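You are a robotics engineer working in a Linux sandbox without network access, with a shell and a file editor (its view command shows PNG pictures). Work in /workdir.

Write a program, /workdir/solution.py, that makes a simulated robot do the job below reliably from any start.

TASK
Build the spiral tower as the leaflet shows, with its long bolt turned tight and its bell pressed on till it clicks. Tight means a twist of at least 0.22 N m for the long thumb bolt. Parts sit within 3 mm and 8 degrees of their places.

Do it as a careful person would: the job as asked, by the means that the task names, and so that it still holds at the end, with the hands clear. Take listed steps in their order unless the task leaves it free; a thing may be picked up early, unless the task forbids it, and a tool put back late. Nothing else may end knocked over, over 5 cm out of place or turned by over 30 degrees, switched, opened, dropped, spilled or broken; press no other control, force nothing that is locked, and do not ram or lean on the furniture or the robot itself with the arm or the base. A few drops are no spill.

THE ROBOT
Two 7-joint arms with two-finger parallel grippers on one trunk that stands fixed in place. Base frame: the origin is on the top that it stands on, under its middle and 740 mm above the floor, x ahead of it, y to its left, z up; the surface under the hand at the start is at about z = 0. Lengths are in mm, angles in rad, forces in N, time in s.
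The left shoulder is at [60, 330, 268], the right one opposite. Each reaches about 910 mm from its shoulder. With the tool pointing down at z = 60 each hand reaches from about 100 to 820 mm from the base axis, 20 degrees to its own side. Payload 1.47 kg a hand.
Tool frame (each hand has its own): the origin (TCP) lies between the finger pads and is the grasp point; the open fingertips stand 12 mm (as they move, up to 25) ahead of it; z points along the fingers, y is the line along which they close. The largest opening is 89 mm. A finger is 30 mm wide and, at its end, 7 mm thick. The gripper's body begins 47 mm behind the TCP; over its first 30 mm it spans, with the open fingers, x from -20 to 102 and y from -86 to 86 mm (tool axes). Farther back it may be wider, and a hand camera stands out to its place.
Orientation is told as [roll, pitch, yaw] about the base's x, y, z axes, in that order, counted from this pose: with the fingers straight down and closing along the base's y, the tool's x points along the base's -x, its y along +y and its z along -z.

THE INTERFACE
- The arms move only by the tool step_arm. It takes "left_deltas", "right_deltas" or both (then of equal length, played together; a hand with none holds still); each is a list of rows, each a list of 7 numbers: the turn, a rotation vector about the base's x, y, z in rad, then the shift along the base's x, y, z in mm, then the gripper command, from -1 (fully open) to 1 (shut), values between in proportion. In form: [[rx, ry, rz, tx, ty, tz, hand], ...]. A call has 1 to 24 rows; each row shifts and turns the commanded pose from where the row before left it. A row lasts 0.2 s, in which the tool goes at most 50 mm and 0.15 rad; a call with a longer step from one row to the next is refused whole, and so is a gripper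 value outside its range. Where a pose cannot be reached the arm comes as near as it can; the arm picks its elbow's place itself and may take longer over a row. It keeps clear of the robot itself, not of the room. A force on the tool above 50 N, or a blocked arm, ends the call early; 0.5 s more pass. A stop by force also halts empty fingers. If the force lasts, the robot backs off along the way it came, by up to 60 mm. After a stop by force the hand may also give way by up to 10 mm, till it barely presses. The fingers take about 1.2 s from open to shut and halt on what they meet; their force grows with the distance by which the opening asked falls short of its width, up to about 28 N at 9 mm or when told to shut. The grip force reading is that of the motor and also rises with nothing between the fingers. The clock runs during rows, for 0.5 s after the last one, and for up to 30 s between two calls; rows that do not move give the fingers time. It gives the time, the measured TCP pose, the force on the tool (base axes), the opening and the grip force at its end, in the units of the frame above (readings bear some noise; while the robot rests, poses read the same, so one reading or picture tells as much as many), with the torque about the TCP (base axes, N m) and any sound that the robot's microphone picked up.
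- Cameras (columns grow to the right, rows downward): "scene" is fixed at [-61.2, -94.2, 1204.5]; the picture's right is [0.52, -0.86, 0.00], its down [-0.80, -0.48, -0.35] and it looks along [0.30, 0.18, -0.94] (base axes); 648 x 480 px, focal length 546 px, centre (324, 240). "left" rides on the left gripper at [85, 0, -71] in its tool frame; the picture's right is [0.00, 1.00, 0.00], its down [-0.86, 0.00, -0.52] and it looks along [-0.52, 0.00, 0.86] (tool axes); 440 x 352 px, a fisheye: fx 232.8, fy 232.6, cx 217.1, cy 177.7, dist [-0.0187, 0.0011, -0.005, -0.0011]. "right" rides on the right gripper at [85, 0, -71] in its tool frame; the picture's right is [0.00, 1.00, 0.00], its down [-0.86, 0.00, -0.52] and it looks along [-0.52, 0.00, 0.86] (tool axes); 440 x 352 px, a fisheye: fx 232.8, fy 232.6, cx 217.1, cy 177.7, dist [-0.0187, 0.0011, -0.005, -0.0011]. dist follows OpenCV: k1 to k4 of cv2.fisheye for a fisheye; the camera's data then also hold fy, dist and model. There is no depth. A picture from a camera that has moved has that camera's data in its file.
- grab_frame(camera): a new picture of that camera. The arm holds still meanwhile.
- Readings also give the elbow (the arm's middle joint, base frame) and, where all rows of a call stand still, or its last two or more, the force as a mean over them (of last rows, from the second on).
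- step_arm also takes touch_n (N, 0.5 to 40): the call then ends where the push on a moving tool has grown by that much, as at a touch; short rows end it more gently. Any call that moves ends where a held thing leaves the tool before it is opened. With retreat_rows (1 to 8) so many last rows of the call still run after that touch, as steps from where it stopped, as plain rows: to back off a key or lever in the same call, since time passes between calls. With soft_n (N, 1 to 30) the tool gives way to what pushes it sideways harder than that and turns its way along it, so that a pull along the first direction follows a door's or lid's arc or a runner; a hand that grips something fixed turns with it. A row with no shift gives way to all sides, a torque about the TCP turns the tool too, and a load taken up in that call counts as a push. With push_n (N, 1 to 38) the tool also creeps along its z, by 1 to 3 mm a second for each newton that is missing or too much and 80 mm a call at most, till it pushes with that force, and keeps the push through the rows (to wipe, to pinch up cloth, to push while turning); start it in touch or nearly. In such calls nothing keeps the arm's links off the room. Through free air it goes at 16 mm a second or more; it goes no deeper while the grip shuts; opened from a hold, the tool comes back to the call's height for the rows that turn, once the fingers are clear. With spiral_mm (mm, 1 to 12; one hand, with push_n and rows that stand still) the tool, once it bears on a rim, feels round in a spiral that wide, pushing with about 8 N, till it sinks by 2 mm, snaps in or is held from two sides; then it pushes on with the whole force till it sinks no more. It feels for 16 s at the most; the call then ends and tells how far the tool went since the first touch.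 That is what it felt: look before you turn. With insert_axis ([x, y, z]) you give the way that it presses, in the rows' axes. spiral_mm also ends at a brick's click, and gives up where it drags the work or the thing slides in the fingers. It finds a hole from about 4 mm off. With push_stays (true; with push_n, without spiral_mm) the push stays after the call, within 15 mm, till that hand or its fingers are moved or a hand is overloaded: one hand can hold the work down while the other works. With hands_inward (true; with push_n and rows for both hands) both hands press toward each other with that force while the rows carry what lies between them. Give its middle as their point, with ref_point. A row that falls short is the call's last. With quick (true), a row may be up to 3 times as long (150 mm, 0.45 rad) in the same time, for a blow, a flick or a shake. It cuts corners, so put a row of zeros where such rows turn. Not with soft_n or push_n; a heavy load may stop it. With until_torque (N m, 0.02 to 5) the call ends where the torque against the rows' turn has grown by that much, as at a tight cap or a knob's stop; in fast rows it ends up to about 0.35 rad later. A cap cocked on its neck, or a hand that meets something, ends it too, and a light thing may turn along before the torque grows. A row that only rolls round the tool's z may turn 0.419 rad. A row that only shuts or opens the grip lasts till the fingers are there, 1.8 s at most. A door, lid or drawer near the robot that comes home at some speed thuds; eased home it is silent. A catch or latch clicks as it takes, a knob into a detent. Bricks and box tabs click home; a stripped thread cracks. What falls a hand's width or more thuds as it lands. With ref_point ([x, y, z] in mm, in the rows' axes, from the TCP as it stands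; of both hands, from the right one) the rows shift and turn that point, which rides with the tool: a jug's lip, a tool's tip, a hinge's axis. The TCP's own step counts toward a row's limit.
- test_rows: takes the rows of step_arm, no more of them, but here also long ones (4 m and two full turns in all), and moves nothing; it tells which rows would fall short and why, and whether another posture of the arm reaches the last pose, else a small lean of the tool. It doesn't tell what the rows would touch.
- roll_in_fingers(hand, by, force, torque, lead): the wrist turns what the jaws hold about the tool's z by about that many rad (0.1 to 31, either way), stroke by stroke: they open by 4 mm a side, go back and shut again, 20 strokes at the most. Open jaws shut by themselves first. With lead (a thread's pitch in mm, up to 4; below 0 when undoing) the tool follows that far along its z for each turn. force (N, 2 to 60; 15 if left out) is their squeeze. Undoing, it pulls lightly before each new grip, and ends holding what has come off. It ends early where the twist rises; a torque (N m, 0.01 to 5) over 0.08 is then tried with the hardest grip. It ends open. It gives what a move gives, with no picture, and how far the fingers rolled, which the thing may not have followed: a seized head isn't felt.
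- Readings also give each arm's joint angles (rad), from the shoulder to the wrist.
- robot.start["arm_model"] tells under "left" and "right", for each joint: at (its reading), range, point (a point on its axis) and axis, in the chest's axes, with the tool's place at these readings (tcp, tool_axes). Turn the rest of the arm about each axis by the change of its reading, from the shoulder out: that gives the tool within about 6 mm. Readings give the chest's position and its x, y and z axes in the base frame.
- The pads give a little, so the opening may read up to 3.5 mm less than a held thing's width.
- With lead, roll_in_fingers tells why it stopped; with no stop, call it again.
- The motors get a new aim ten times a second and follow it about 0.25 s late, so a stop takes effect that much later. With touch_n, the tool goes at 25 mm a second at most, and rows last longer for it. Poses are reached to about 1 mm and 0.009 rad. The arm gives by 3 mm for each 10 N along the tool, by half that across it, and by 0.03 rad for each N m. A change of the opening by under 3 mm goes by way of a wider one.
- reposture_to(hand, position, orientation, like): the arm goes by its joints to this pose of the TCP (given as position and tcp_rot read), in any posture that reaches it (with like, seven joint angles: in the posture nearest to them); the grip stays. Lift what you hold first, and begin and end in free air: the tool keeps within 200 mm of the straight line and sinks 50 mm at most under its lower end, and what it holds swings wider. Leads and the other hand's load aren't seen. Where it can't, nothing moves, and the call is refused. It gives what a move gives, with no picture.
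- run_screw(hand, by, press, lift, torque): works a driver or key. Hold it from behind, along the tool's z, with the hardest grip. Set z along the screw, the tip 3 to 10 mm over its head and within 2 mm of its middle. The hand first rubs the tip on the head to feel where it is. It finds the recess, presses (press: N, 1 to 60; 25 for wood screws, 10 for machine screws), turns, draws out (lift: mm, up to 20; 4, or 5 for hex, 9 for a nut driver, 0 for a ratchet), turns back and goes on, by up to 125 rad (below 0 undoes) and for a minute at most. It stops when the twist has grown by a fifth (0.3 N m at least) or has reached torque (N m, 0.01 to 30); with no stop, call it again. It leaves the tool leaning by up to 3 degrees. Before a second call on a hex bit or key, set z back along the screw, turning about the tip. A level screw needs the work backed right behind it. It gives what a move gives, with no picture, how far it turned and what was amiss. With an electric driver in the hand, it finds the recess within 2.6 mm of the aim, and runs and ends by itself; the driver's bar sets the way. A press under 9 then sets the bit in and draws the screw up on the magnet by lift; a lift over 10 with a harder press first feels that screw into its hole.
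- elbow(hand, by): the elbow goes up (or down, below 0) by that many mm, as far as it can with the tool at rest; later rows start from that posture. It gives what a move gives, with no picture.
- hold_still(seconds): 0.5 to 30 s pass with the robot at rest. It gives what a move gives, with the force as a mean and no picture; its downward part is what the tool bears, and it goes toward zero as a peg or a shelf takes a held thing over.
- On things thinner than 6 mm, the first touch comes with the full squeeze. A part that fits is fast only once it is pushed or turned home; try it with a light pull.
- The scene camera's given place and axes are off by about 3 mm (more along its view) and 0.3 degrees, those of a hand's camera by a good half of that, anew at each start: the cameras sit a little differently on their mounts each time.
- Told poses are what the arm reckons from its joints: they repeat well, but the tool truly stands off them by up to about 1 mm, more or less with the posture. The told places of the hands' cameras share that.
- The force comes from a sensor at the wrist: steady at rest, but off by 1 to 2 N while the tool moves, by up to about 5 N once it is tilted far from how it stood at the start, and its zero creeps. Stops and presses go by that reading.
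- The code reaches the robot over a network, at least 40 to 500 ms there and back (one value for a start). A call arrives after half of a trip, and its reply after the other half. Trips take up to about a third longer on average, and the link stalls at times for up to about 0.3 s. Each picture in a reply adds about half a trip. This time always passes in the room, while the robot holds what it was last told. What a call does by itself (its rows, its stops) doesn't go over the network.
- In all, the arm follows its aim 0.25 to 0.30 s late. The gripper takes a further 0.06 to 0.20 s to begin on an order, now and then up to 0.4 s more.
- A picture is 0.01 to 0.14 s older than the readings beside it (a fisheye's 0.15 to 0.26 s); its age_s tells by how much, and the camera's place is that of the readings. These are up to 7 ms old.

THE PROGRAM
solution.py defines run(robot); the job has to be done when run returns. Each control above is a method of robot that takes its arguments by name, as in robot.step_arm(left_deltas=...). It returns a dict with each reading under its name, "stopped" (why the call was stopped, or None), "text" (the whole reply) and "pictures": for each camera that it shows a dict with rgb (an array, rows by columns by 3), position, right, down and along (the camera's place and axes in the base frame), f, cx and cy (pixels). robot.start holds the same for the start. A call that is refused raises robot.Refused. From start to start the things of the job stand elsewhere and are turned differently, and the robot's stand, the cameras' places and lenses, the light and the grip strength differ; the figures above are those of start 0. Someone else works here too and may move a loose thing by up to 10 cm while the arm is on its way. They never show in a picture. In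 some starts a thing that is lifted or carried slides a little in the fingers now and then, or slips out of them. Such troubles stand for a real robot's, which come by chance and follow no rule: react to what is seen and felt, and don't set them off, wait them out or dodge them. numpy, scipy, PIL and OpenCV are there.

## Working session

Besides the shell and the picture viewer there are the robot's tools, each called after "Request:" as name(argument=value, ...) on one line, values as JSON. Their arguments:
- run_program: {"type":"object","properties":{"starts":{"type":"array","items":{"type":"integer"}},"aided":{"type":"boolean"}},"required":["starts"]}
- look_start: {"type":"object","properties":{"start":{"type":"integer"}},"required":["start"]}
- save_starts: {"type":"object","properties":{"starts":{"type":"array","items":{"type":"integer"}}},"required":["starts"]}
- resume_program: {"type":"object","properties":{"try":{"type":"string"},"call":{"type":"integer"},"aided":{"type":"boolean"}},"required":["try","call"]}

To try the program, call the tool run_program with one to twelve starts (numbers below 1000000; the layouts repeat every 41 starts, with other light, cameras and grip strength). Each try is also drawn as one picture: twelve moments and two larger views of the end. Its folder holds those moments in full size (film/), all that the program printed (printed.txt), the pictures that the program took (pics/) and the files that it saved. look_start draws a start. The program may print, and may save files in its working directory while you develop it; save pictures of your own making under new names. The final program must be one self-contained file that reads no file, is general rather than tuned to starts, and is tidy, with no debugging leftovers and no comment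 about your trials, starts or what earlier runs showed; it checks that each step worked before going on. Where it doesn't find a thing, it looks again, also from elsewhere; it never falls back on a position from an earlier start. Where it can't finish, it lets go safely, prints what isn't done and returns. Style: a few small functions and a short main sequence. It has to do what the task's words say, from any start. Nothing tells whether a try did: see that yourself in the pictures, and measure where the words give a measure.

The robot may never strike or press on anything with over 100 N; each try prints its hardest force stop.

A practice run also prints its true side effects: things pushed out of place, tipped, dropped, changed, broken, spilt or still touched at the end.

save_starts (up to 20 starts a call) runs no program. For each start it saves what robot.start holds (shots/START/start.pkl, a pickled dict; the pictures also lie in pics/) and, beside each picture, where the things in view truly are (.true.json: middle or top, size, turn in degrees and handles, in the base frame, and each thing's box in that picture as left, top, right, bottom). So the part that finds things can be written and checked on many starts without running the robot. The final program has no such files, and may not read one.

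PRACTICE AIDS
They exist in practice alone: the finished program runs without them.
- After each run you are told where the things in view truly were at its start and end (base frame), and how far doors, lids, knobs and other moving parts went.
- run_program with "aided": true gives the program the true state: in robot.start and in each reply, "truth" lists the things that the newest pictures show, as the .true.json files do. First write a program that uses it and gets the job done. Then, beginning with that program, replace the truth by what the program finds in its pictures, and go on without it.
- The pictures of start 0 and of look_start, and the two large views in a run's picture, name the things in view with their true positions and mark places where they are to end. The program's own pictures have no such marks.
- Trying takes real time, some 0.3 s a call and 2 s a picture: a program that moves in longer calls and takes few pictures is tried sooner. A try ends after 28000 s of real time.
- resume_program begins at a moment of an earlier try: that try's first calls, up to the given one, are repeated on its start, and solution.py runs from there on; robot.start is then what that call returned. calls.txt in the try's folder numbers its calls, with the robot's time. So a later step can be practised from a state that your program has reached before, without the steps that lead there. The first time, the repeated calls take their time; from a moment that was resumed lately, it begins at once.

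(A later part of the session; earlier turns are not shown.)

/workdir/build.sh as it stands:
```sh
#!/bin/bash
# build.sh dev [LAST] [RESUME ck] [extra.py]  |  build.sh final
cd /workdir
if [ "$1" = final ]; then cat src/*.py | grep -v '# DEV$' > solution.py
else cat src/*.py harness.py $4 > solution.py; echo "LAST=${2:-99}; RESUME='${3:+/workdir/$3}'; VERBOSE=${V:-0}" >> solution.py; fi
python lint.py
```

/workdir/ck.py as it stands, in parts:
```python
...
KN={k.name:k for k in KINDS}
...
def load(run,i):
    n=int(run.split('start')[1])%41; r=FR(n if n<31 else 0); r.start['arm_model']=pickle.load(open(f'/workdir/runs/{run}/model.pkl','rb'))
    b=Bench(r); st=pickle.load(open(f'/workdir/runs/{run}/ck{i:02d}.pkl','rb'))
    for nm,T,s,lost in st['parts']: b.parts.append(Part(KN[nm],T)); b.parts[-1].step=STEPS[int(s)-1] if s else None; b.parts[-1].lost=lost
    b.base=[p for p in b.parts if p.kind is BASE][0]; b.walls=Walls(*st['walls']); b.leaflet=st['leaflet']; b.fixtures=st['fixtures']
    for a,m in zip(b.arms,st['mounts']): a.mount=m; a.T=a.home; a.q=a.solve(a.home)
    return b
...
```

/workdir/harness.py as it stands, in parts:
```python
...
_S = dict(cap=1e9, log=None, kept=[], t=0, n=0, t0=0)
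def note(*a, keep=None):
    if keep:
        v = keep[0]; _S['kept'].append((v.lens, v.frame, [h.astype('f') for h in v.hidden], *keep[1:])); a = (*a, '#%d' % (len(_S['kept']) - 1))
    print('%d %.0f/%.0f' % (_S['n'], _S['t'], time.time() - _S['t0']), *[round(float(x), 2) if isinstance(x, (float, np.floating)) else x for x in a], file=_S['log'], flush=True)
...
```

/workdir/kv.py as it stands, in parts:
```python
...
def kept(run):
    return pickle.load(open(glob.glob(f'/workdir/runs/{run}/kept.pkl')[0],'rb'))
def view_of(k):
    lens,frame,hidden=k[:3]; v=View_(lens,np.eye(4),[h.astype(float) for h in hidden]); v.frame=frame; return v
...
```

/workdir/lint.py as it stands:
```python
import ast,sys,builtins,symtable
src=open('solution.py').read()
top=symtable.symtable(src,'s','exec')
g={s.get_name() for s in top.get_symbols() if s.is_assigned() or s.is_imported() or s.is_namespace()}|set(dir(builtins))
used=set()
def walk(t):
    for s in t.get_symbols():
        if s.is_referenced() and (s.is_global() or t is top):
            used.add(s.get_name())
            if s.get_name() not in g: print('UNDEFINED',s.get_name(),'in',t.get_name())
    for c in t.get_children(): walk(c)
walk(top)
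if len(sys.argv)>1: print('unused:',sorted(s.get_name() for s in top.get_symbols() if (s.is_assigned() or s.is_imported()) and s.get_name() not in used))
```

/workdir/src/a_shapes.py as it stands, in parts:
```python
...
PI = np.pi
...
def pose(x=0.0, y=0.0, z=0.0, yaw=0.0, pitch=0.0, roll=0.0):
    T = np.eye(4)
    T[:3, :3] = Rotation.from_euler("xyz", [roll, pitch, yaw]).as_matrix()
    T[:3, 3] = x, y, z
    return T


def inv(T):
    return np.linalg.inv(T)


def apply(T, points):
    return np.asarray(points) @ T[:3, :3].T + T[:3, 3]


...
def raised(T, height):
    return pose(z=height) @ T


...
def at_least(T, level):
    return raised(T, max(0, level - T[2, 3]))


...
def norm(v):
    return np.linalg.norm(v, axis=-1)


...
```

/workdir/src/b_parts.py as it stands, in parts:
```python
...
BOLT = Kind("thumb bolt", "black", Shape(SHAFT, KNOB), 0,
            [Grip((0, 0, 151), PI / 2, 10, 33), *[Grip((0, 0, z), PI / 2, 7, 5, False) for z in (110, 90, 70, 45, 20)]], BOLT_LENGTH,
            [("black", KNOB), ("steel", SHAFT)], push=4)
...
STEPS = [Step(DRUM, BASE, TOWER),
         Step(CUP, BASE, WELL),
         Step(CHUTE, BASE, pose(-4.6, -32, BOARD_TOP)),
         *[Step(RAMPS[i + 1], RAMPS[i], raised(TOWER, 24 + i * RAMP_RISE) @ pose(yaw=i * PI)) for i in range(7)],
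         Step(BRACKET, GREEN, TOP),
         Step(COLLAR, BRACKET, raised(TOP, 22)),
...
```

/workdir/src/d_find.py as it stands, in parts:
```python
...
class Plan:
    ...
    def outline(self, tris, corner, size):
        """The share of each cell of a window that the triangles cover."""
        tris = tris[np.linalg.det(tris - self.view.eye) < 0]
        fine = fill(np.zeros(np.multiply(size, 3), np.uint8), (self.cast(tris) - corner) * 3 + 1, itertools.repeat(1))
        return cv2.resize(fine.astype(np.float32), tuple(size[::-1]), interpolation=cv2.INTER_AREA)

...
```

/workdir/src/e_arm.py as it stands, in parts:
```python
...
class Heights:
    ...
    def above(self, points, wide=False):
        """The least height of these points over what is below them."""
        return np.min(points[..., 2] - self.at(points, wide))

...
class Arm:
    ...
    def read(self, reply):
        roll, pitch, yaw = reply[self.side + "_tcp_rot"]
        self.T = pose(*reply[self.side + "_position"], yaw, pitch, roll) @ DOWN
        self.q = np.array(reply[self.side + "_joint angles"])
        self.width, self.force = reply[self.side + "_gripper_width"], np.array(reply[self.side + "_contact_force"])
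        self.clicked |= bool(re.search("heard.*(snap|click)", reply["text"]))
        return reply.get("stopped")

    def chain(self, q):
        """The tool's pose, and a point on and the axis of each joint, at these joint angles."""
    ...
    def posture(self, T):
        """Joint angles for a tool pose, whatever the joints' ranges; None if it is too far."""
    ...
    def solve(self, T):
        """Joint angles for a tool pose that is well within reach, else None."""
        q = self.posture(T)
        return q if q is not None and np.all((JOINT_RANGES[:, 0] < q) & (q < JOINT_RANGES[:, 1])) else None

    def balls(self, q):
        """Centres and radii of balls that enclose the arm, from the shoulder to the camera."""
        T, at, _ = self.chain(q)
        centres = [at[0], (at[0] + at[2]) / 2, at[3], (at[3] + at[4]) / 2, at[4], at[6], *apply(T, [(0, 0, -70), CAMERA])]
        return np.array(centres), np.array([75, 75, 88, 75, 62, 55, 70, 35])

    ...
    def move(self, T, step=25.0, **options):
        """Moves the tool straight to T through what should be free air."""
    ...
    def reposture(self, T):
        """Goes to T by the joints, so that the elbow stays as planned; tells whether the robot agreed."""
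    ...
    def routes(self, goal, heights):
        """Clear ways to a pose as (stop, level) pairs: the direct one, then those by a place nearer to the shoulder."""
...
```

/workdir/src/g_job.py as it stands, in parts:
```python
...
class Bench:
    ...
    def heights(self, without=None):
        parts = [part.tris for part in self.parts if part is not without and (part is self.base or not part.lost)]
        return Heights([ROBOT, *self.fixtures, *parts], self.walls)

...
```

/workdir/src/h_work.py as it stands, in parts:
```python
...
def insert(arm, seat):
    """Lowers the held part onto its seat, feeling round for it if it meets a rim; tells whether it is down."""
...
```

Request:
run_program(starts=[12,17,7,20,21,22,23,28])

```text
start 12: the program ran to its end; ended at 994 s after 536 calls; force stops 0; side effects: none; picture: runs/024_start12/film.png
truly, at the start (base frame, mm): spiral tower base middle [357.0, -172.0, 14.0], turned 3.0 degrees; foot drum middle [180.0, -183.0, 15.0], turned 125.0 degrees; catch cup middle [176.0, -404.0, 8.0], turned 31.0 degrees; run-out chute middle [160.0, -521.0, 17.0], turned -169.0 degrees; spiral ramp middle [179.0, 9.0, 14.0], turned -142.0 degrees; spiral ramp middle [338.0, 183.0, 15.0], turned -2.0 degrees; spiral ramp middle [298.0, -417.0, 15.0], turned -5.0 degrees; spiral ramp middle [440.0, 43.0, 15.0], turned 0.0 degrees; spiral ramp middle [500.0, 258.0, 14.0], turned 26.0 degrees; spiral ramp middle [227.0, 186.0, 15.0], turned 169.0 degrees; spiral ramp middle [343.0, 40.0, 15.0], turned -1.0 degrees; funnel bracket middle [321.0, -710.0, 11.0], turned -125.0 degrees; brass collar middle [473.0, -713.0, 4.0], turned 66.0 degrees; ball funnel middle [623.0, -529.0, 16.0], turned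 -48.0 degrees; bell post middle [451.0, -334.0, 22.0], turned 28.0 degrees; long thumb bolt middle [238.0, -545.0, 15.0], turned 133.0 degrees
truly, at the end (base frame, mm): spiral tower base middle [356.0, -171.0, 14.0], turned 3.0 degrees; catch cup middle [417.0, -199.0, 30.0], turned 52.0 degrees; run-out chute middle [353.0, -203.0, 39.0], turned 3.0 degrees; spiral ramp middle [298.0, -162.0, 105.0], turned 3.0 degrees; spiral ramp middle [333.0, -160.0, 93.0], turned -177.0 degrees; spiral ramp middle [298.0, -162.0, 81.0], turned 3.0 degrees; spiral ramp middle [333.0, -160.0, 69.0], turned -177.0 degrees; spiral ramp middle [298.0, -162.0, 129.0], turned 3.0 degrees; spiral ramp middle [333.0, -160.0, 117.0], turned -177.0 degrees; spiral ramp middle [298.0, -162.0, 57.0], turned 3.0 degrees; funnel bracket middle [303.0, -143.0, 141.0], turned 3.0 degrees; ball funnel middle [290.0, -123.0, 160.0], turned 15.0 degrees; bell post middle [417.0, -200.0, 36.0], turned -74.0 degrees; long thumb bolt middle [315.0, -160.0, 99.0], turned -125.0 degrees; brass bell middle [417.0, -200.0, 56.0], turned 150.0 degrees

start 17: the program ran to its end; ended at 1395 s after 728 calls; force stops 1, the hardest at 50 N; side effects: none; picture: runs/024_start17/film.png
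truly, at the start (base frame, mm): spiral tower base middle [320.0, -55.0, 14.0], turned -90.0 degrees; foot drum middle [178.0, -13.0, 15.0], turned -37.0 degrees; catch cup middle [268.0, -540.0, 8.0], turned -41.0 degrees; run-out chute middle [487.0, -530.0, 17.0], turned 16.0 degrees; spiral ramp middle [269.0, 178.0, 15.0], turned 2.0 degrees; spiral ramp middle [366.0, 322.0, 15.0], turned -4.0 degrees; spiral ramp middle [345.0, -400.0, 15.0], turned -119.0 degrees; spiral ramp middle [463.0, 180.0, 15.0], turned -2.0 degrees; spiral ramp middle [636.0, 299.0, 11.0], turned 25.0 degrees; spiral ramp middle [176.0, 310.0, 11.0], turned 16.0 degrees; spiral ramp middle [366.0, 180.0, 15.0], turned -3.0 degrees; funnel bracket middle [150.0, -264.0, 11.0], turned 82.0 degrees; brass collar middle [430.0, -592.0, 4.0], turned 78.0 degrees; ball funnel middle [465.0, 27.0, 16.0], turned 104.0 degrees; bell post middle [433.0, -131.0, 22.0], turned -174.0 degrees; long thumb bolt middle [543.0, -302.0, 13.0], turned -42.0 degrees
truly, at the end (base frame, mm): spiral tower base middle [319.0, -56.0, 14.0], turned -90.0 degrees; catch cup middle [287.0, -116.0, 30.0], turned 49.0 degrees; run-out chute middle [287.0, -51.0, 39.0], turned -90.0 degrees; spiral ramp middle [332.0, 2.0, 57.0], turned -91.0 degrees; spiral ramp middle [332.0, -33.0, 93.0], turned 90.0 degrees; spiral ramp middle [332.0, 2.0, 105.0], turned -90.0 degrees; spiral ramp middle [332.0, -33.0, 69.0], turned 90.0 degrees; spiral ramp middle [332.0, 2.0, 129.0], turned -90.0 degrees; spiral ramp middle [332.0, -33.0, 117.0], turned 90.0 degrees; spiral ramp middle [332.0, 2.0, 81.0], turned -90.0 degrees; funnel bracket middle [351.0, -5.0, 141.0], turned -90.0 degrees; ball funnel middle [371.0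, 7.0, 160.0], turned 89.0 degrees; long thumb bolt middle [331.0, -16.0, 99.0], turned 77.0 degrees; brass bell middle [287.0, -116.0, 56.0], turned -82.0 degrees

start 7: the program ran to its end; ended at 1120 s after 565 calls; force stops 0; side effects: none; picture: runs/024_start7/film.png
truly, at the start (base frame, mm): spiral tower base middle [243.0, 134.0, 14.0], turned 8.0 degrees; foot drum middle [284.0, -141.0, 19.0], turned -121.0 degrees; catch cup middle [381.0, -403.0, 8.0], turned 86.0 degrees; run-out chute middle [198.0, -34.0, 17.0], turned 127.0 degrees; spiral ramp middle [442.0, 129.0, 11.0], turned -167.0 degrees; spiral ramp middle [366.0, 472.0, 15.0], turned -4.0 degrees; spiral ramp middle [365.0, -137.0, 15.0], turned 3.0 degrees; spiral ramp middle [463.0, 330.0, 15.0], turned -2.0 degrees; spiral ramp middle [463.0, 471.0, 15.0], turned 1.0 degrees; spiral ramp middle [155.0, 506.0, 11.0], turned -26.0 degrees; spiral ramp middle [295.0, 317.0, 15.0], turned -130.0 degrees; funnel bracket middle [405.0, -267.0, 15.0], turned -169.0 degrees; brass collar middle [480.0, -202.0, 8.0], turned -59.0 degrees; ball funnel middle [325.0, -239.0, 20.0], turned -87.0 degrees; bell post middle [486.0, -6.0, 22.0], turned -15.0 degrees; long thumb bolt middle [539.0, -299.0, 13.0], turned 65.0 degrees
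truly, at the end (base frame, mm): spiral tower base middle [241.0, 137.0, 14.0], turned 6.0 degrees; catch cup middle [304.0, 111.0, 30.0], turned 151.0 degrees; run-out chute middle [240.0, 105.0, 39.0], turned 6.0 degrees; spiral ramp middle [182.0, 144.0, 81.0], turned 5.0 degrees; spiral ramp middle [218.0, 147.0, 93.0], turned -175.0 degrees; spiral ramp middle [183.0, 144.0, 105.0], turned 6.0 degrees; spiral ramp middle [218.0, 147.0, 69.0], turned -175.0 degrees; spiral ramp middle [183.0, 144.0, 129.0], turned 6.0 degrees; spiral ramp middle [218.0, 147.0, 117.0], turned -174.0 degrees; spiral ramp middle [182.0, 144.0, 57.0], turned 5.0 degrees; funnel bracket middle [187.0, 163.0, 141.0], turned 6.0 degrees; brass collar middle [199.0, 145.0, 156.0], turned -77.0 degrees; ball funnel middle [174.0, 183.0, 160.0], turned -81.0 degrees; long thumb bolt middle [200.0, 146.0, 99.0], turned 178.0 degrees; brass bell middle [304.0, 111.0, 56.0], turned -56.0 degrees

start 20: the program ran to its end; ended at 1549 s after 765 calls; force stops 0; side effects: none; picture: runs/024_start20/film.png
truly, at the start (base frame, mm): spiral tower base middle [177.0, -166.0, 14.0], turned 1.0 degrees; foot drum middle [383.0, -472.0, 19.0], turned -111.0 degrees; catch cup middle [412.0, -623.0, 8.0], turned 164.0 degrees; run-out chute middle [308.0, -500.0, 21.0], turned -32.0 degrees; spiral ramp middle [175.0, 110.0, 11.0], turned -49.0 degrees; spiral ramp middle [357.0, 276.0, 15.0], turned -2.0 degrees; spiral ramp middle [377.0, -323.0, 15.0], turned -164.0 degrees; spiral ramp middle [380.0, 117.0, 15.0], turned -33.0 degrees; spiral ramp middle [454.0, 278.0, 15.0], turned 3.0 degrees; spiral ramp middle [260.0, 271.0, 15.0], turned 2.0 degrees;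 spiral ramp middle [439.0, -37.0, 11.0], turned 168.0 degrees; funnel bracket middle [558.0, -451.0, 11.0], turned -26.0 degrees; brass collar middle [546.0, -363.0, 4.0], turned -124.0 degrees; ball funnel middle [445.0, -163.0, 16.0], turned 67.0 degrees; bell post middle [367.0, -118.0, 22.0], turned 86.0 degrees; long thumb bolt middle [286.0, -583.0, 14.0], turned 23.0 degrees
truly, at the end (base frame, mm): spiral tower base middle [176.0, -165.0, 14.0], turned 0.0 degrees; catch cup middle [237.0, -198.0, 30.0], turned 148.0 degrees; run-out chute middle [172.0, -198.0, 39.0], turned 0.0 degrees; spiral ramp middle [119.0, -153.0, 81.0], turned 0.0 degrees; spiral ramp middle [155.0, -152.0, 117.0], turned -180.0 degrees; spiral ramp middle [119.0, -153.0, 57.0], turned 0.0 degrees; spiral ramp middle [154.0, -153.0, 69.0], turned -180.0 degrees; spiral ramp middle [119.0, -152.0, 129.0], turned 0.0 degrees; spiral ramp middle [154.0, -152.0, 93.0], turned -180.0 degrees; spiral ramp middle [119.0, -153.0, 105.0], turned 0.0 degrees; funnel bracket middle [126.0, -133.0, 141.0], turned -1.0 degrees; ball funnel middle [114.0, -113.0, 160.0], turned 68.0 degrees; long thumb bolt middle [136.0, -153.0, 99.0], turned -169.0 degrees; brass bell middle [237.0, -197.0, 56.0], turned 53.0 degrees

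start 21: the program ran to its end; ended at 1180 s after 586 calls; force stops 0; side effects: none; picture: runs/024_start21/film.png
truly, at the start (base frame, mm): spiral tower base middle [193.0, -45.0, 14.0], turned 23.0 degrees; foot drum middle [441.0, -65.0, 15.0], turned -104.0 degrees; catch cup middle [290.0, -453.0, 12.0], turned 180.0 degrees; run-out chute middle [267.0, -301.0, 21.0], turned -13.0 degrees; spiral ramp middle [174.0, 172.0, 11.0], turned -42.0 degrees; spiral ramp middle [334.0, 346.0, 15.0], turned 98.0 degrees; spiral ramp middle [356.0, -291.0, 15.0], turned 2.0 degrees; spiral ramp middle [355.0, 179.0, 15.0], turned 92.0 degrees; spiral ramp middle [470.0, 316.0, 15.0], turned -151.0 degrees; spiral ramp middle [195.0, 284.0, 15.0], turned 137.0 degrees; spiral ramp middle [390.0, 36.0, 11.0], turned 12.0 degrees; funnel bracket middle [426.0, -153.0, 11.0], turned 58.0 degrees; brass collar middle [255.0, -591.0, 4.0], turned -94.0 degrees; ball funnel middle [550.0, -395.0, 16.0], turned -81.0 degrees; bell post middle [292.0, -244.0, 26.0], turned -108.0 degrees; long thumb bolt middle [261.0, -363.0, 11.0], turned -106.0 degrees
truly, at the end (base frame, mm): spiral tower base middle [191.0, -46.0, 14.0], turned 23.0 degrees; catch cup middle [259.0, -52.0, 30.0], turned -104.0 degrees; run-out chute middle [199.0, -78.0, 39.0], turned 23.0 degrees; spiral ramp middle [133.0, -56.0, 81.0], turned 23.0 degrees; spiral ramp middle [166.0, -43.0, 117.0], turned -157.0 degrees; spiral ramp middle [133.0, -56.0, 105.0], turned 23.0 degrees; spiral ramp middle [166.0, -43.0, 69.0], turned -157.0 degrees; spiral ramp middle [133.0, -56.0, 129.0], turned 23.0 degrees; spiral ramp middle [166.0, -43.0, 93.0], turned -157.0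 degrees; spiral ramp middle [133.0, -57.0, 57.0], turned 23.0 degrees; funnel bracket middle [132.0, -36.0, 141.0], turned 23.0 degrees; ball funnel middle [114.0, -22.0, 160.0], turned -55.0 degrees; bell post middle [259.0, -53.0, 36.0], turned -42.0 degrees; long thumb bolt middle [150.0, -50.0, 99.0], turned 154.0 degrees; brass bell middle [259.0, -53.0, 56.0], turned -68.0 degrees

start 22: the program ran to its end; ended at 896 s after 524 calls; force stops 0; side effects: none; picture: runs/024_start22/film.png
truly, at the start (base frame, mm): spiral tower base middle [392.0, 97.0, 14.0], turned -81.0 degrees; foot drum middle [176.0, -124.0, 15.0], turned 59.0 degrees; catch cup middle [460.0, -431.0, 8.0], turned -146.0 degrees; run-out chute middle [251.0, 15.0, 17.0], turned -59.0 degrees; spiral ramp middle [268.0, 361.0, 15.0], turned -127.0 degrees; spiral ramp middle [352.0, 496.0, 15.0], turned -9.0 degrees; spiral ramp middle [360.0, -161.0, 15.0], turned -97.0 degrees; spiral ramp middle [191.0, 134.0, 11.0], turned 86.0 degrees; spiral ramp middle [449.0, 487.0, 15.0], turned -4.0 degrees; spiral ramp middle [256.0, 503.0, 15.0], turned -5.0 degrees; spiral ramp middle [418.0, 353.0, 15.0], turned -175.0 degrees; funnel bracket middle [314.0, -400.0, 11.0], turned -76.0 degrees; brass collar middle [197.0, -307.0, 4.0], turned -157.0 degrees; ball funnel middle [388.0, -286.0, 20.0], turned -42.0 degrees; bell post middle [249.0, -46.0, 22.0], turned 27.0 degrees; long thumb bolt middle [531.0, -260.0, 12.0], turned -118.0 degrees
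truly, at the end (base frame, mm): spiral tower base middle [392.0, 97.0, 14.0], turned -81.0 degrees; foot drum middle [399.0, 138.0, 37.0], turned 98.0 degrees; catch cup middle [369.0, 33.0, 30.0], turned -78.0 degrees; run-out chute middle [360.0, 96.0, 39.0], turned -81.0 degrees; spiral ramp middle [397.0, 156.0, 105.0], turned -81.0 degrees; spiral ramp middle [402.0, 121.0, 93.0], turned 99.0 degrees; spiral ramp middle [397.0, 156.0, 81.0], turned -82.0 degrees; spiral ramp middle [402.0, 121.0, 69.0], turned 98.0 degrees; spiral ramp middle [396.0, 156.0, 129.0], turned -81.0 degrees; spiral ramp middle [402.0, 121.0, 117.0], turned 99.0 degrees; spiral ramp middle [397.0, 156.0, 57.0], turned -82.0 degrees; funnel bracket middle [416.0, 153.0, 141.0], turned -81.0 degrees; brass collar middle [399.0, 139.0, 156.0], turned -104.0 degrees; ball funnel middle [434.0, 167.0, 160.0], turned -66.0 degrees; long thumb bolt middle [399.0, 138.0, 99.0], turned 161.0 degrees; brass bell middle [370.0, 33.0, 56.0], turned 108.0 degrees

start 23: the program ran to its end; ended at 1899 s after 778 calls; force stops 0; side effects: spiral funnel is still touched; picture: runs/024_start23/film.png
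truly, at the start (base frame, mm): spiral tower base middle [364.0, 27.0, 14.0], turned 179.0 degrees; foot drum middle [318.0, -103.0, 15.0], turned -91.0 degrees; catch cup middle [270.0, -395.0, 12.0], turned -90.0 degrees; run-out chute middle [591.0, -316.0, 17.0], turned -67.0 degrees; spiral ramp middle [169.0, 34.0, 11.0], turned 75.0 degrees; spiral ramp middle [171.0, 175.0, 11.0], turned 22.0 degrees; spiral ramp middle [365.0, -237.0, 15.0], turned 3.0 degrees; spiral ramp middle [458.0, 195.0, 15.0], turned 172.0 degrees; spiral ramp middle [577.0, 364.0, 11.0], turned 168.0 degrees; spiral ramp middle [252.0, 361.0, 15.0], turned 3.0 degrees; spiral ramp middle [357.0, 226.0, 15.0], turned 0.0 degrees; funnel bracket middle [361.0, -353.0, 15.0], turned -60.0 degrees; brass collar middle [257.0, -277.0, 8.0], turned 69.0 degrees; ball funnel middle [403.0, -121.0, 16.0], turned -34.0 degrees; bell post middle [440.0, -212.0, 26.0], turned 38.0 degrees; long thumb bolt middle [372.0, -533.0, 9.0], turned -122.0 degrees
truly, at the end (base frame, mm): spiral tower base middle [363.0, 27.0, 14.0], turned 178.0 degrees; foot drum middle [429.0, 9.0, 46.0], turned -37.0 degrees; catch cup middle [304.0, 61.0, 30.0], turned -79.0 degrees; run-out chute middle [369.0, 58.0, 39.0], turned 178.0 degrees; spiral ramp middle [452.0, 23.0, 51.0], turned -161.0 degrees; spiral ramp middle [465.0, 98.0, 44.0], turned 11.0 degrees; spiral ramp middle [497.0, 133.0, 24.0], turned 119.0 degrees; spiral ramp middle [447.0, 28.0, 77.0], turned 50.0 degrees; spiral ramp middle [486.0, 165.0, 18.0], turned 130.0 degrees; spiral ramp middle [431.0, 219.0, 25.0], turned -108.0 degrees; spiral ramp middle [466.0, 52.0, 56.0], turned -130.0 degrees; funnel bracket middle [500.0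, 209.0, 20.0], turned 67.0 degrees; brass collar middle [442.0, 305.0, 17.0], turned -88.0 degrees; ball funnel middle [326.0, 330.0, 523.0], turned -60.0 degrees; bell post middle [304.0, 61.0, 36.0], turned -82.0 degrees; long thumb bolt middle [403.0, 12.0, 99.0], turned 10.0 degrees
FAILED step 15 RuntimeError('step took too long')

start 28: the program ran to its end; ended at 779 s after 484 calls; force stops 0; side effects: none; picture: runs/024_start28/film.png
truly, at the start (base frame, mm): spiral tower base middle [201.0, 134.0, 14.0], turned 151.0 degrees; foot drum middle [119.0, -94.0, 15.0], turned -78.0 degrees; catch cup middle [307.0, -258.0, 12.0], turned -180.0 degrees; run-out chute middle [386.0, 46.0, 17.0], turned 103.0 degrees; spiral ramp middle [219.0, 378.0, 15.0], turned 2.0 degrees; spiral ramp middle [316.0, 522.0, 15.0], turned -4.0 degrees; spiral ramp middle [300.0, -71.0, 15.0], turned -155.0 degrees; spiral ramp middle [494.0, 415.0, 12.0], turned 77.0 degrees; spiral ramp middle [426.0, 561.0, 15.0], turned 22.0 degrees; spiral ramp middle [98.0, 559.0, 11.0], turned -54.0 degrees; spiral ramp middle [408.0, 163.0, 11.0], turned -172.0 degrees; funnel bracket middle [544.0, -273.0, 11.0], turned 26.0 degrees; brass collar middle [188.0, -175.0, 8.0], turned 143.0 degrees; ball funnel middle [410.0, -60.0, 20.0], turned -90.0 degrees; bell post middle [91.0, -240.0, 22.0], turned 62.0 degrees; long thumb bolt middle [182.0, -323.0, 14.0], turned 18.0 degrees
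truly, at the end (base frame, mm): spiral tower base middle [201.0, 134.0, 14.0], turned 151.0 degrees; foot drum middle [229.0, 103.0, 37.0], turned -29.0 degrees; catch cup middle [163.0, 192.0, 30.0], turned -104.0 degrees; run-out chute middle [220.0, 160.0, 39.0], turned 151.0 degrees; spiral ramp middle [245.0, 95.0, 105.0], turned 151.0 degrees; spiral ramp middle [214.0, 112.0, 69.0], turned -29.0 degrees; spiral ramp middle [245.0, 95.0, 81.0], turned 152.0 degrees; spiral ramp middle [214.0, 112.0, 93.0], turned -28.0 degrees; spiral ramp middle [246.0, 95.0, 128.0], turned 151.0 degrees; spiral ramp middle [215.0, 112.0, 116.0], turned -29.0 degrees; spiral ramp middle [245.0, 95.0, 57.0], turned 151.0 degrees; funnel bracket middle [230.0, 82.0, 140.0], turned 151.0 degrees; brass collar middle [230.0, 101.0, 155.0], turned 171.0 degrees; ball funnel middle [410.0, -60.0, 20.0], turned -90.0 degrees; bell post middle [91.0, -240.0, 22.0], turned 62.0 degrees; long thumb bolt middle [182.0, -323.0, 14.0], turned 18.0 degrees
FAILED step 12 Trouble('stopped (right hand): the arm was blocked (forearm on something outside); the commanded pose is now the measured one')
```

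```bash
cd /workdir; N=9 ./tr 024 | cut -c1-110
```

```text
-- 024_start12
  s0 74 160s spiral [-0.79  1.57  0.   -0.02 -0.02 -0.02]
-- 024_start17
  s2 124 227s spiral [-1.54 -0.58  2.15 -0.01  0.02  0.01]
  s3 147 258s the fingers missed the green ramp
  s5 241 428s spiral [-0.01  0.55 -0.96 -0.01  0.   -0.01]
  s6 260 455s the white ramp has slid in the fingers
  s8 335 566s the fingers met something at the white ramp
  s8 359 637s the hand fell short
  s8 377 661s the white ramp has slid in the fingers
  s10 463 824s REFUSED reposture_to it found no way there; nothing moved
  s10 480 851s the funnel bracket has slid in the fingers
-- 024_start20
  s4 258 445s the fingers missed the white ramp
  s4 297 537s spiral [ 0.18  0.22  0.1  -0.02  0.   -0.01]
  s6 367 684s REFUSED reposture_to it found no way there; nothing moved
  s6 368 686s there is no clear way
  s7 416 760s REFUSED reposture_to it found no way there; nothing moved
  s7 417 764s there is no clear way
  s8 451 818s REFUSED reposture_to it found no way there; nothing moved
  s10 562 1082s spiral [ 2.98  3.47 -0.01  0.02  0.03  0.01]
  s12 631 1188s REFUSED reposture_to it found no way there; nothing moved
-- 024_start21
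  s9 323 534s > step_arm ['head pan, tilt: [-0.154, 1.1]', 'stopped in row 4 (left hand): the 
  s9 323 534s stopped in row 4 (left hand): the held thing left the tool; the commande
  s9 355 613s the fingers missed the green ramp
-- 024_start22
  s11 356 506s REFUSED reposture_to it found no way there; nothing moved
  s14 463 817s spiral [-0.46  1.07 -0.61 -0.01 -0.01 -0.  ]
-- 024_start23
  s12 433 795s > reposture_to ['head pan, tilt: [-0.072, 1.047]', 'heard: thud']
  s15 526 1159s spiral [ -0.84  -0.33 -84.58   0.     0.01  -0.01]
  s15 532 1181s spiral [  0.23   0.33 -84.06   0.    -0.     0.01]
  s15 541 1194s > step_arm ['head pan, tilt: [-0.072, 1.047]', 'heard: thud']
  s15 557 1228s the funnel does not sit on its seat
  s15 603 1440s REFUSED reposture_to it found no way there; nothing moved
  s15 647 1563s the funnel has slid in the fingers
  s15 708 1702s the funnel does not sit on its seat
-- 024_start28
  s12 415 630s no grip suits the thumb bolt
  s12 421 643s stopped (right hand): the arm was blocked (forearm on something outside)
  s12 451 713s stopped (right hand): the arm was blocked; the commanded pose is now the
  s12 457 728s stopped (right hand): the arm was blocked (forearm on something outside)
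-- 024_start7
  s11 373 636s > reposture_to ['head pan, tilt: [0.178, 1.077]', 'stopped (right hand): the hel
  s11 373 636s stopped (right hand): the held thing left the tool; the commanded pose i
```

```bash
cd /workdir; awk '$1>=405 && $1<=527' runs/024_start23/log.txt | cut -c1-200 | grep -v -e ' down None' -e ' gripped' | sed -E 's/head pan, tilt: \[[^]]*\]//' | awk '{ if ($3=="plan") { p=$0; next}; if (p) print p; p=""; print }'
```

```text
408 749/1233 locate thumb bolt [0.57 0.52 0.56 0.51] [ 438.24 -576.78    2.36] [-0.51 -0.51  0.    0.   -0.   -0.  ] #64
413 758/1245 in hand 34.1 0.56 [-0.08 -0.72 -0.08 -0.01  0.    0.  ] #65
415 764/1252 lay stopped in row 7 (right hand): the force on the to [ 0.24  0.15  0.04  0.01  0.   -0.  ]
417 768/1257 plan right 4.17 True 33 [ 11.84  -0.   161.39] [-0.71  0.   -0.71] [403.21  13.8   18.96] 1.0
421 773/1264 locate thumb bolt [0.63 0.58 0.62 0.57] [ 290.45 -195.45    6.36] [ 0.03  0.17  0.04 -0.   -0.   -0.  ] #66
421 773/1264 plan right 3.48 True 33 [ 11.78  -0.   161.38] [-0.71  0.   -0.71] [403.21  13.8   18.96] 1.0
431 788/1281 locate thumb bolt [0.69 0.65 0.68 0.64] [ 290.08 -195.31    6.36] [-0.36  0.13  0.   -0.   -0.   -0.01] #67
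433 795/1300   > reposture_to ['', 'heard: thud']
434 796/1303   > step_arm ['']
435 796/1305 in hand 34.1 0.66 [-1.16 -0.15  0.57  0.01  0.01  0.05] #68
435 796/1305 aim -0.04 129 [ 0.32  0.44 -0.  ] #69
442 816/1337 thread [-0.53 -2.91  7.19 -0.    0.    0.  ] [-2.2 -2.7  0.9]
446 820/1346 base 0.59 72 [ 1.39 -2.16 -0.22]
446 820/1347 after [0.02 0.06 0.06] 0.32 [-0.07 -0.19  4.7   0.02 -0.    0.14] #70
446 820/1347 === step 13 tighten
450 827/1355 base 0.41 380 [-0.7   1.1   0.12]
452 897/1505   > roll_in_fingers ['', 'fingers rolled: 18.326', 'strokes: 7']
453 961/1680   > roll_in_fingers ['', 'fingers rolled: 15.708', 'strokes: 6']
454 999/1780   > roll_in_fingers ['', 'fingers rolled: 3.979', 'strokes: 4', 'stopped: the twist at the wrist rose to the torque asked for']
454 999/1780 roll the twist at the wrist rose to the torque asked for [403.3  12.2 185.4]
455 1001/1782   > step_arm ['']
457 1002/1785 base 0.48 360 [-0.54 -0.67 -1.03]
457 1002/1786 after [ 0.28 -0.02  0.1 ] 0.66 [-0.03 -0.08 -1.37  0.01 -0.01  0.72] #71
457 1002/1786 === step 14 bell post
457 1002/1788 plan left 4.29 False 13.5 [ 0.    4.05 57.17] [-0.    0.26 -0.97] [352. -84.   0.] 1.0
462 1013/1799 locate bell post [0.17 0.13 0.31 0.27] [ 401.95 -127.13   -0.  ] [-0.21 -4.99 -0.    0.   -0.   -0.  ] #72
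467 1023/1809 black [('bell po', 441, -214, 25, 31), ('bell po', 403, -125, 43, 23)]
477 1045/1845 examine bell post 7 0.61 90 [ 440.48 -212.96   26.29] [-0.01  0.01  1.  ] #73
477 1045/1845 examine bell post 7 0.54 89 [ 440.48 -212.96   26.29] [-0.01  0.01  1.  ] #74
477 1045/1845 examine bell post 7 0.59 89 [ 440.48 -212.96   26.29] [-0.01  0.01  1.  ] #75
477 1045/1846 plan right 1.47 True 13.5 [ 0.    0.   45.95] [ 0.  0. -1.] [305.3   60.92  15.06] 1.0
481 1064/1862 locate bell post [0.6  0.55 0.58 0.53] [ 440.59 -212.5     4.  ] [-0.01  0.62 -1.04  0.01  0.01  0.01] #76
481 1064/1863 plan right 1.08 True 13.5 [ 0.   -0.   45.95] [-0. -0. -1.] [305.3   60.92  15.06] 1.0
491 1079/1878 locate bell post [0.49 0.46 0.47 0.44] [ 441.19 -211.91    4.  ] [ 0.6   0.59 -0.    0.    0.   -0.01] #77
496 1091/1894 in hand 13.5 0.62 [-0.15 -0.21  0.75  0.02  0.01 -0.  ] #78
496 1091/1894 base 0.72 403 [ 0.38 -0.26  0.35]
496 1091/1894 aim 0.72 401 [ 0.01  0.   -0.  ] #79
501 1101/1912 insert [ 0.04  0.16  0.1  -0.   -0.    0.  ] [-0.5 -1.1  0.5]
505 1105/1920 base 0.74 345 [-0.05  0.27 -0.04]
505 1105/1920 after [0.59 0.3  0.3 ] 0.59 [-0.07 -0.05 -0.21  0.    0.01 -0.  ] #80
505 1105/1920 === step 15 funnel
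505 1105/1921 plan right 2.01 True 48.5 [ 0.    0.   45.14] [ 0. -0. -1.] [424.13 -28.25 143.56] 1.0
511 1119/1933 locate funnel [0.81 0.76 0.79 0.74] [ 403.44 -121.62   -0.01] [ 0.95 -0.09 -0.01 -0.    0.    0.01] #81
511 1119/1934 plan right 1.34 True 48.5 [ 0.    0.   45.14] [-0.  0. -1.] [424.13 -28.25 143.56] 1.0
518 1132/1950 locate funnel [0.62 0.58 0.6  0.57] [ 403.56 -121.44   -0.01] [ 0.12  0.18 -0.01 -0.   -0.   -0.01] #82
522 1139/1962 in hand 49.1 0.54 [-0.53  0.03 -0.43 -0.   -0.    0.  ] #83
522 1139/1962 base 0.62 406 [ 0.05  0.09 -0.26]
522 1139/1962 aim -0.18 137 [ 0.07 -0.1   0.01] #84
525 1146/1971 insert [-0.54 -0.13 -4.68  0.    0.01 -0.01] [-0.6 -0.7 -0.3]
526 1159/1993 spiral [ -0.84  -0.33 -84.58   0.     0.01  -0.01]
```

View /workdir/runs/024_start23/film.png

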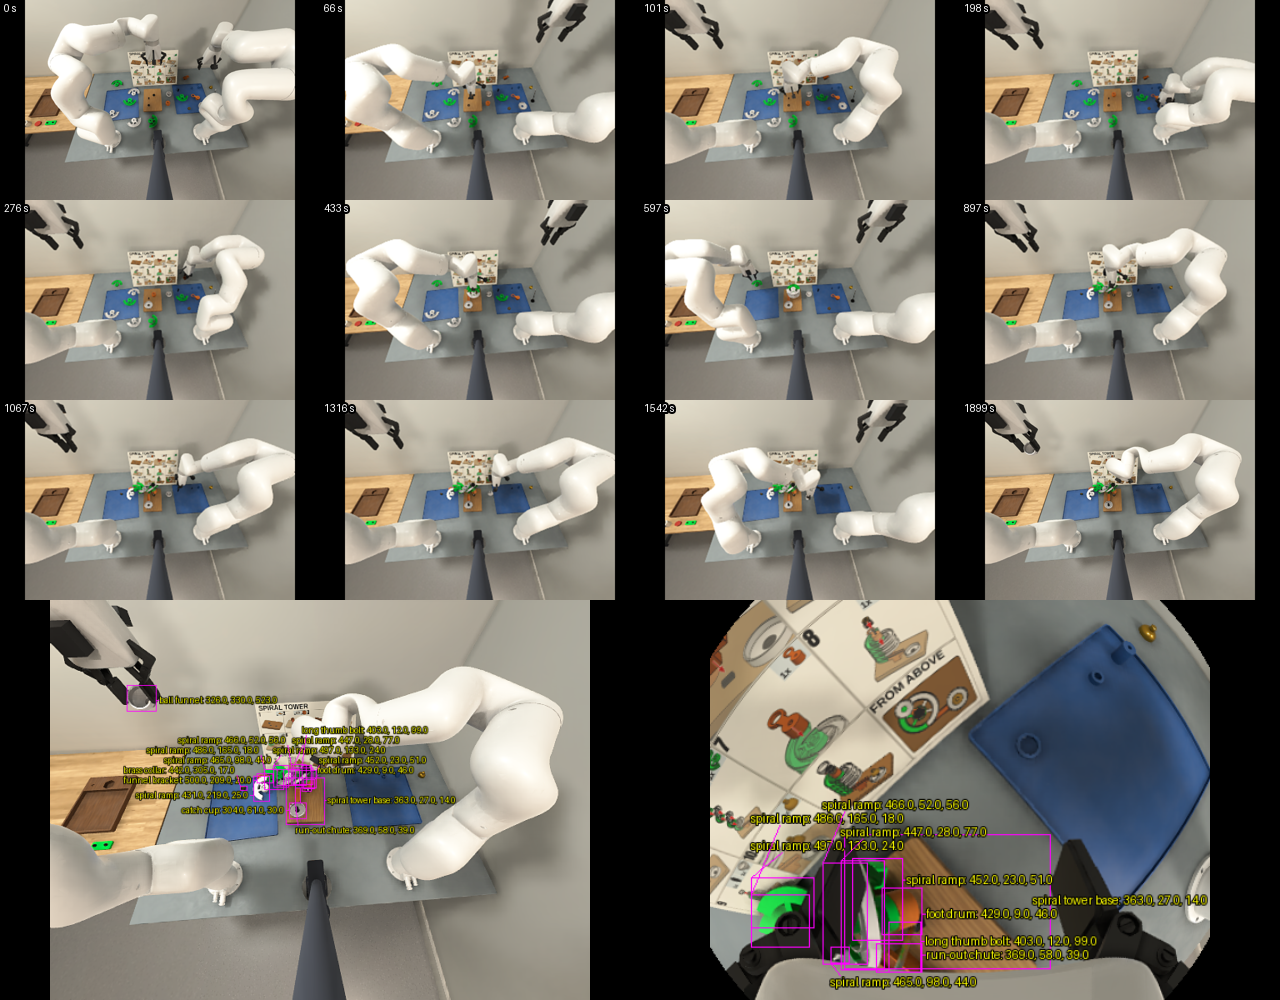

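```bash
cd /workdir; sed -n 431,436p runs/024_start23/calls.txt | cut -c1-420; ls runs/024_start23 runs/024_start23/film; cat > tmp/u7.py <<'E'
import sys; sys.path.insert(0,'/workdir')
from ck import *
import kv
K=kv.kept('024_start23'); b=load('024_start23',12); p=[p for p in b.parts if p.kind is BOLT][0]; a=b.arms[1]
CAMF=kv.CAMF
def tool(i): return kv.view_of(K[i]).told@inv(CAMF)
A,B=tool(67),tool(68); p.T=K[67][4]; p.held=inv(A)@p.T; a.load=p; a.width=34; a.T=A; a.q=a.solve(A); h=b.heights(without=p)
print(A[:3,3],B[:3,3],a.q,a.solve(B),b.fixtures[0].reshape(-1,3).min(0))
for stop,level in next(a.routes(B,h)):
    print(level)
    q0,q1=a.solve(at_least(A,level)),a.solve(at_least(stop,level)); print(q0,q1)
    for q in np.linspace(q0,q1,21):
        T=a.chain(q)[0]; P=apply(T,a.outline()); print(T[:3,3].round(),(T@p.held)[:3,3].round(),round(h.above(P,True)),a.balls(q)[0][3:6].round().tolist())
E
OMP_NUM_THREADS=1 python tmp/u7.py
```

```text
431 788.2 s grab_frame
432 791.4 s step_arm
433 795.2 s reposture_to
434 796.3 s step_arm
435 796.8 s grab_frame
436 798.5 s step_arm
runs/024_start23:
calls.txt
ck00.pkl
ck01.pkl
ck02.pkl
ck03.pkl
ck04.pkl
ck05.pkl
ck06.pkl
ck07.pkl
ck08.pkl
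ck09.pkl
ck10.pkl
ck11.pkl
ck12.pkl
ck13.pkl
ck14.pkl
ck15.pkl
ck99.pkl
film
film.png
kept.pkl
log.txt
model.pkl
pics
printed.txt
solution.py

runs/024_start23/film:
00_0s.png
01_66s.png
02_101s.png
03_198s.png
04_276s.png
05_433s.png
06_597s.png
07_897s.png
08_1067s.png
09_1316s.png
10_1542s.png
11_1899s.png
[ 425.36 -280.89   33.52] [401.43  25.75 346.08] [-0.05  0.47  0.    2.06  0.33  1.26 -2.84] [ 1.08  0.54  0.    1.07 -0.57  2.1  -0.87] [ 524.   -186.     -2.48]
213.51951654332697
[-0.08  0.17  0.    1.91  0.31  1.69 -2.72] [ 1.08  0.54  0.    1.07 -0.57  2.1  -0.87]
[ 425. -281.  213.] [ 290. -195.  186.] 180 [[330.0, -350.0, 498.0], [498.0, -363.0, 447.0], [507.0, -332.0, 329.0]]
[ 428. -270.  217.] [ 291. -189.  186.] 180 [[337.0, -335.0, 500.0], [506.0, -338.0, 454.0], [513.0, -310.0, 334.0]]
[ 431. -259.  220.] [ 293. -182.  184.] 178 [[343.0, -318.0, 502.0], [513.0, -312.0, 459.0], [518.0, -288.0, 339.0]]
[ 434. -248.  224.] [ 295. -176.  182.] 171 [[347.0, -302.0, 504.0], [518.0, -285.0, 465.0], [522.0, -265.0, 344.0]]
[ 437. -237.  228.] [ 297. -169.  180.] 169 [[351.0, -284.0, 505.0], [521.0, -257.0, 471.0], [525.0, -242.0, 349.0]]
[ 440. -224.  232.] [ 301. -162.  177.] 166 [[353.0, -266.0, 507.0], [522.0, -229.0, 477.0], [527.0, -218.0, 354.0]]
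[ 442. -211.  237.] [ 305. -154.  174.] 163 [[355.0, -248.0, 509.0], [522.0, -201.0, 483.0], [527.0, -194.0, 360.0]]
[ 445. -198.  243.] [ 309. -147.  170.] 166 [[354.0, -229.0, 510.0], [519.0, -172.0, 489.0], [526.0, -170.0, 366.0]]
[ 447. -184.  248.] [ 314. -139.  166.] 165 [[353.0, -210.0, 512.0], [515.0, -144.0, 494.0], [523.0, -146.0, 371.0]]
[ 449. -169.  254.] [ 320. -130.  163.] 162 [[350.0, -191.0, 513.0], [508.0, -116.0, 500.0], [519.0, -121.0, 377.0]]
[ 450. -154.  261.] [ 327. -121.  160.] 134 [[346.0, -172.0, 515.0], [499.0, -87.0, 505.0], [514.0, -97.0, 383.0]]
[ 450. -137.  268.] [ 334. -112.  157.] 131 [[340.0, -153.0, 516.0], [489.0, -60.0, 511.0], [507.0, -72.0, 389.0]]
[ 449. -121.  275.] [ 341. -102.  155.] 120 [[333.0, -135.0, 517.0], [476.0, -32.0, 516.0], [499.0, -48.0, 396.0]]
[ 448. -103.  282.] [349. -91. 154.] 118 [[325.0, -116.0, 519.0], [462.0, -6.0, 521.0], [489.0, -24.0, 402.0]]
[445. -85. 291.] [358. -79. 154.] 118 [[316.0, -98.0, 520.0], [446.0, 20.0, 527.0], [478.0, 0.0, 409.0]]
[441. -67. 299.] [366. -66. 155.] 133 [[305.0, -81.0, 521.0], [427.0, 44.0, 532.0], [465.0, 23.0, 416.0]]
[436. -49. 308.] [375. -52. 157.] 50 [[293.0, -64.0, 522.0], [408.0, 68.0, 537.0], [450.0, 46.0, 423.0]]
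[430. -30. 317.] [383. -37. 162.] 42 [[279.0, -48.0, 522.0], [386.0, 90.0, 542.0], [434.0, 68.0, 430.0]]
[422. -11. 326.] [391. -21. 167.] 28 [[265.0, -33.0, 523.0], [363.0, 111.0, 546.0], [416.0, 89.0, 437.0]]
[412.   7. 336.] [398.  -4. 175.] 15 [[249.0, -18.0, 524.0], [339.0, 130.0, 551.0], [397.0, 110.0, 445.0]]
[401.  26. 346.] [404.  13. 184.] 24 [[232.0, -5.0, 524.0], [313.0, 148.0, 556.0], [377.0, 129.0, 452.0]]
```

```bash
cd /workdir; grep -H -B3 "swing" runs/0{19,20,23,24}*/log.txt | grep -E "swing|locate" | cut -c6-175 | grep -B1 swing | grep -v '^--' | head -40
```

```text
019_start7/log.txt-168 299/415 locate white ramp [0.7  0.63 0.68 0.61] [478.96 329.02   4.03] [-0.89 -0.61  0.03 -0.   -0.   -0.01] #21
019_start7/log.txt:170 304/419   swing left [219. 144. 107.] dt 2.6 dq [-0.32  0.25  0.04 -0.17  0.01 -0.08  0.74]
019_start7/log.txt-274 486/635 locate green ramp [0.66 0.61 0.65 0.6 ] [ 382.62 -137.4     4.03] [-0.31 -0.92  0.02 -0.    0.   -0.  ] #41
019_start7/log.txt:276 489/639   swing right [201. 142. 161.] dt 1.0 dq [-0.77 -0.32  0.03  0.46  0.01 -0.15 -0.67]
020_start10/log.txt-62 131/202 locate foot drum [0.5  0.44 0.48 0.43] [ 216.55 -673.62    0.  ] [-0.38  0.98  0.   -0.    0.   -0.02] #1
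020_start10/log.txt:64 134/206   swing right [ 325. -148.   93.] dt 0.9 dq [-1.61  0.19 -0.14 -0.19 -0.01 -0.   -0.47]
020_start10/log.txt-421 784/1095 locate green ramp [0.66 0.63 0.64 0.61] [ 332.54 -387.74    4.02] [-0.46 -0.27  0.01  0.   -0.    0.  ] #60
020_start10/log.txt:423 789/1102   swing right [ 339. -137.  119.] dt 2.3 dq [-0.44 -0.09  0.01  0.13  0.   -0.05  1.09]
020_start11/log.txt:    if not any(all(self.swing(stop, level) for stop, level in route) for route in routes):
020_start11/log.txt:    if not any(all(self.swing(stop, level) for stop, level in route) for route in routes):
020_start11/log.txt:    if not any(all(self.swing(stop, level) for stop, level in route) for route in routes):
020_start11/log.txt:  File "solution.py", line 954, in swing
023_start12/log.txt-398 741/1516 locate green ramp [0.5  0.53 0.48 0.52] [164.5   -1.26   2.03] [-0.91  1.61  2.01  0.05 -0.01 -0.01] #57
023_start12/log.txt:400 745/1521   swing right [ 297. -161.  144.] dt 1.2 dq [ 0.56  0.41  0.05 -0.2   0.01 -0.17 -3.07]
023_start14/log.txt:    if not any(all(self.swing(stop, level) for stop, level in route) for route in routes):
023_start14/log.txt:    if not any(all(self.swing(stop, level) for stop, level in route) for route in routes):
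023_start14/log.txt:    if not any(all(self.swing(stop, level) for stop, level in route) for route in routes):
023_start14/log.txt:  File "solution.py", line 1002, in swing
023_start17/log.txt:    if not any(all(self.swing(stop, level) for stop, level in route) for route in routes):
023_start17/log.txt:    if not any(all(self.swing(stop, level) for stop, level in route) for route in routes):
023_start17/log.txt:    if not any(all(self.swing(stop, level) for stop, level in route) for route in routes):
023_start17/log.txt:  File "solution.py", line 1001, in swing
024_start17/log.txt:558 960/1790   swing right [ 466. -183.  161.] dt 0.9 dq [-0.41 -0.03 -0.02  0.03 -0.   -0.01  0.35]
024_start20/log.txt-609 1148/2105 locate thumb bolt [0.5  0.47 0.48 0.45] [ 256.56 -510.13    2.35] [ 0.51 -0.27 -0.    0.    0.   -0.01] #97
024_start20/log.txt:611 1157/2117   swing right [341.  15. 211.] dt 5.4 dq [-0.48 -0.    0.48 -0.    0.01  0.   -0.01]
024_start22/log.txt:299 434/809   swing left [449. 479. 109.] dt 3.9 dq [ 0.44  0.   -0.43  0.    0.01  0.   -0.01]
024_start28/log.txt:    if not any(all(self.swing(stop, level) for stop, level in route) for route in routes):
024_start28/log.txt:    if not any(all(self.swing(stop, level) for stop, level in route) for route in routes):
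024_start28/log.txt:    if not any(all(self.swing(stop, level) for stop, level in route) for route in routes):
024_start28/log.txt:  File "solution.py", line 1035, in swing
024_start7/log.txt-371 632/1088 locate brass collar [0.66 0.61 0.65 0.59] [ 479.61 -202.9     4.01] [-0.24 -0.38  0.01 -0.   -0.   -0.  ] #59
024_start7/log.txt:373 636/1093   swing right [201. 141. 201.] dt 1.1 dq [-0.67  0.02 -0.3   0.33  0.05 -0.35  0.16]
```

```bash
cd /workdir; cat > tmp/u8.py <<'E'
import sys; sys.path.insert(0,'/workdir')
from ck import *
import kv,re
for run,call in (('019_start7',170),('019_start7',276),('020_start10',64),('020_start10',423),('023_start12',400),('024_start7',373)):
    L=open(f'/workdir/runs/{run}/log.txt').read().split('\n'); i=[k for k,l in enumerate(L) if l.startswith(f'{call} ') and 'swing' in l][0]
    nums=lambda s:np.array(s.split(),float); br=re.findall(r'\[([^\]]*)\]',L[i]); pos,dq=nums(br[0]),nums(br[1])
    j=max(k for k in range(i) if ' locate ' in L[k]); K=kv.kept(run); k=K[int(L[j].split('#')[1])]
    si=[int(l.split()[4]) for l in L[:i] if '=== step' in l][-1]; b=load(run,si); a=b.arms['right' in L[i]]
    A=kv.view_of(k).told@inv(kv.CAMF); q0=a.posture(at_least(A,pos[2])); held=inv(A)@k[4]; kind=KN[k[3]]
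    best=None
    for t in range(kind.turns or 24):
        G=b.base.T@STEPS[si].place@pose(yaw=2*PI*t/(kind.turns or 24))@inv(held); G[:3,3]=pos; q1=a.posture(G)
        if q1 is None: continue
        tot=q0-q1; f=dq@tot/(tot@tot); r=dq-f*tot
        if best is None or norm(r)<best[0]: best=norm(r),tot,f,r
    print(run,call,'total',best[1],'left',round(best[2],2),'resid',best[3])
E
OMP_NUM_THREADS=1 python tmp/u8.py
```

```text
019_start7 170 total [-0.86  0.61  0.   -0.51 -0.   -0.1   2.11] left 0.36 resid [-0.01  0.03  0.04  0.01  0.01 -0.05 -0.01]
019_start7 276 total [-0.74 -0.37  0.    0.42  0.   -0.05 -0.66] left 1.02 resid [-0.01  0.06  0.03  0.03  0.01 -0.1   0.01]
020_start10 64 total [-1.75  0.19  0.   -0.19 -0.01  0.   -0.48] left 0.93 resid [ 0.01  0.01 -0.14 -0.01 -0.01 -0.   -0.03]
020_start10 423 total [-0.87 -0.28  0.    0.21  0.01  0.08  2.15] left 0.5 resid [-0.    0.05  0.01  0.02 -0.01 -0.09  0.01]
023_start12 400 total [ 0.62  0.3   0.   -0.25 -0.01 -0.   -3.08] left 1.0 resid [-0.05  0.11  0.05  0.05  0.02 -0.17 -0.  ]
024_start7 373 total [-0.98 -0.17  0.    0.2  -0.   -0.03  0.2 ] left 0.71 resid [ 0.03  0.14 -0.3   0.19  0.05 -0.33  0.02]
```

```bash
cd /workdir; cat >> tmp/u7.py <<'E'
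pickle.dump((A,B),open('/workdir/tmp/AB.pkl','wb'))
E
OMP_NUM_THREADS=1 python tmp/u7.py >/dev/null; cat > tmp/x2.py <<'E'

def run(robot):
    _S['log'] = open('log.txt', 'w'); _S['t0'] = time.time()
    b = Bench(robot); l, a = b.arms; A, B = pickle.load(open('/workdir/tmp/AB.pkl', 'rb')); qs = []
    l.reposture(l.home)
    a.reposture(raised(A, 110)); qs.append(a.q); a.move(raised(A, 45)); qs.append(a.q)
    a.move(raised(A, 180)); qs.append(a.q); t = robot.hold_still(seconds=.5)['time_s']
    a.reposture(B); qs.append(a.q); note(robot.hold_still(seconds=.5)['time_s'] - t)
    for q in qs: note(q)
    pickle.dump(qs, open('qs.pkl', 'wb'))
E
./build.sh dev 99 "" tmp/x2.py
```

```text
(no output)
```

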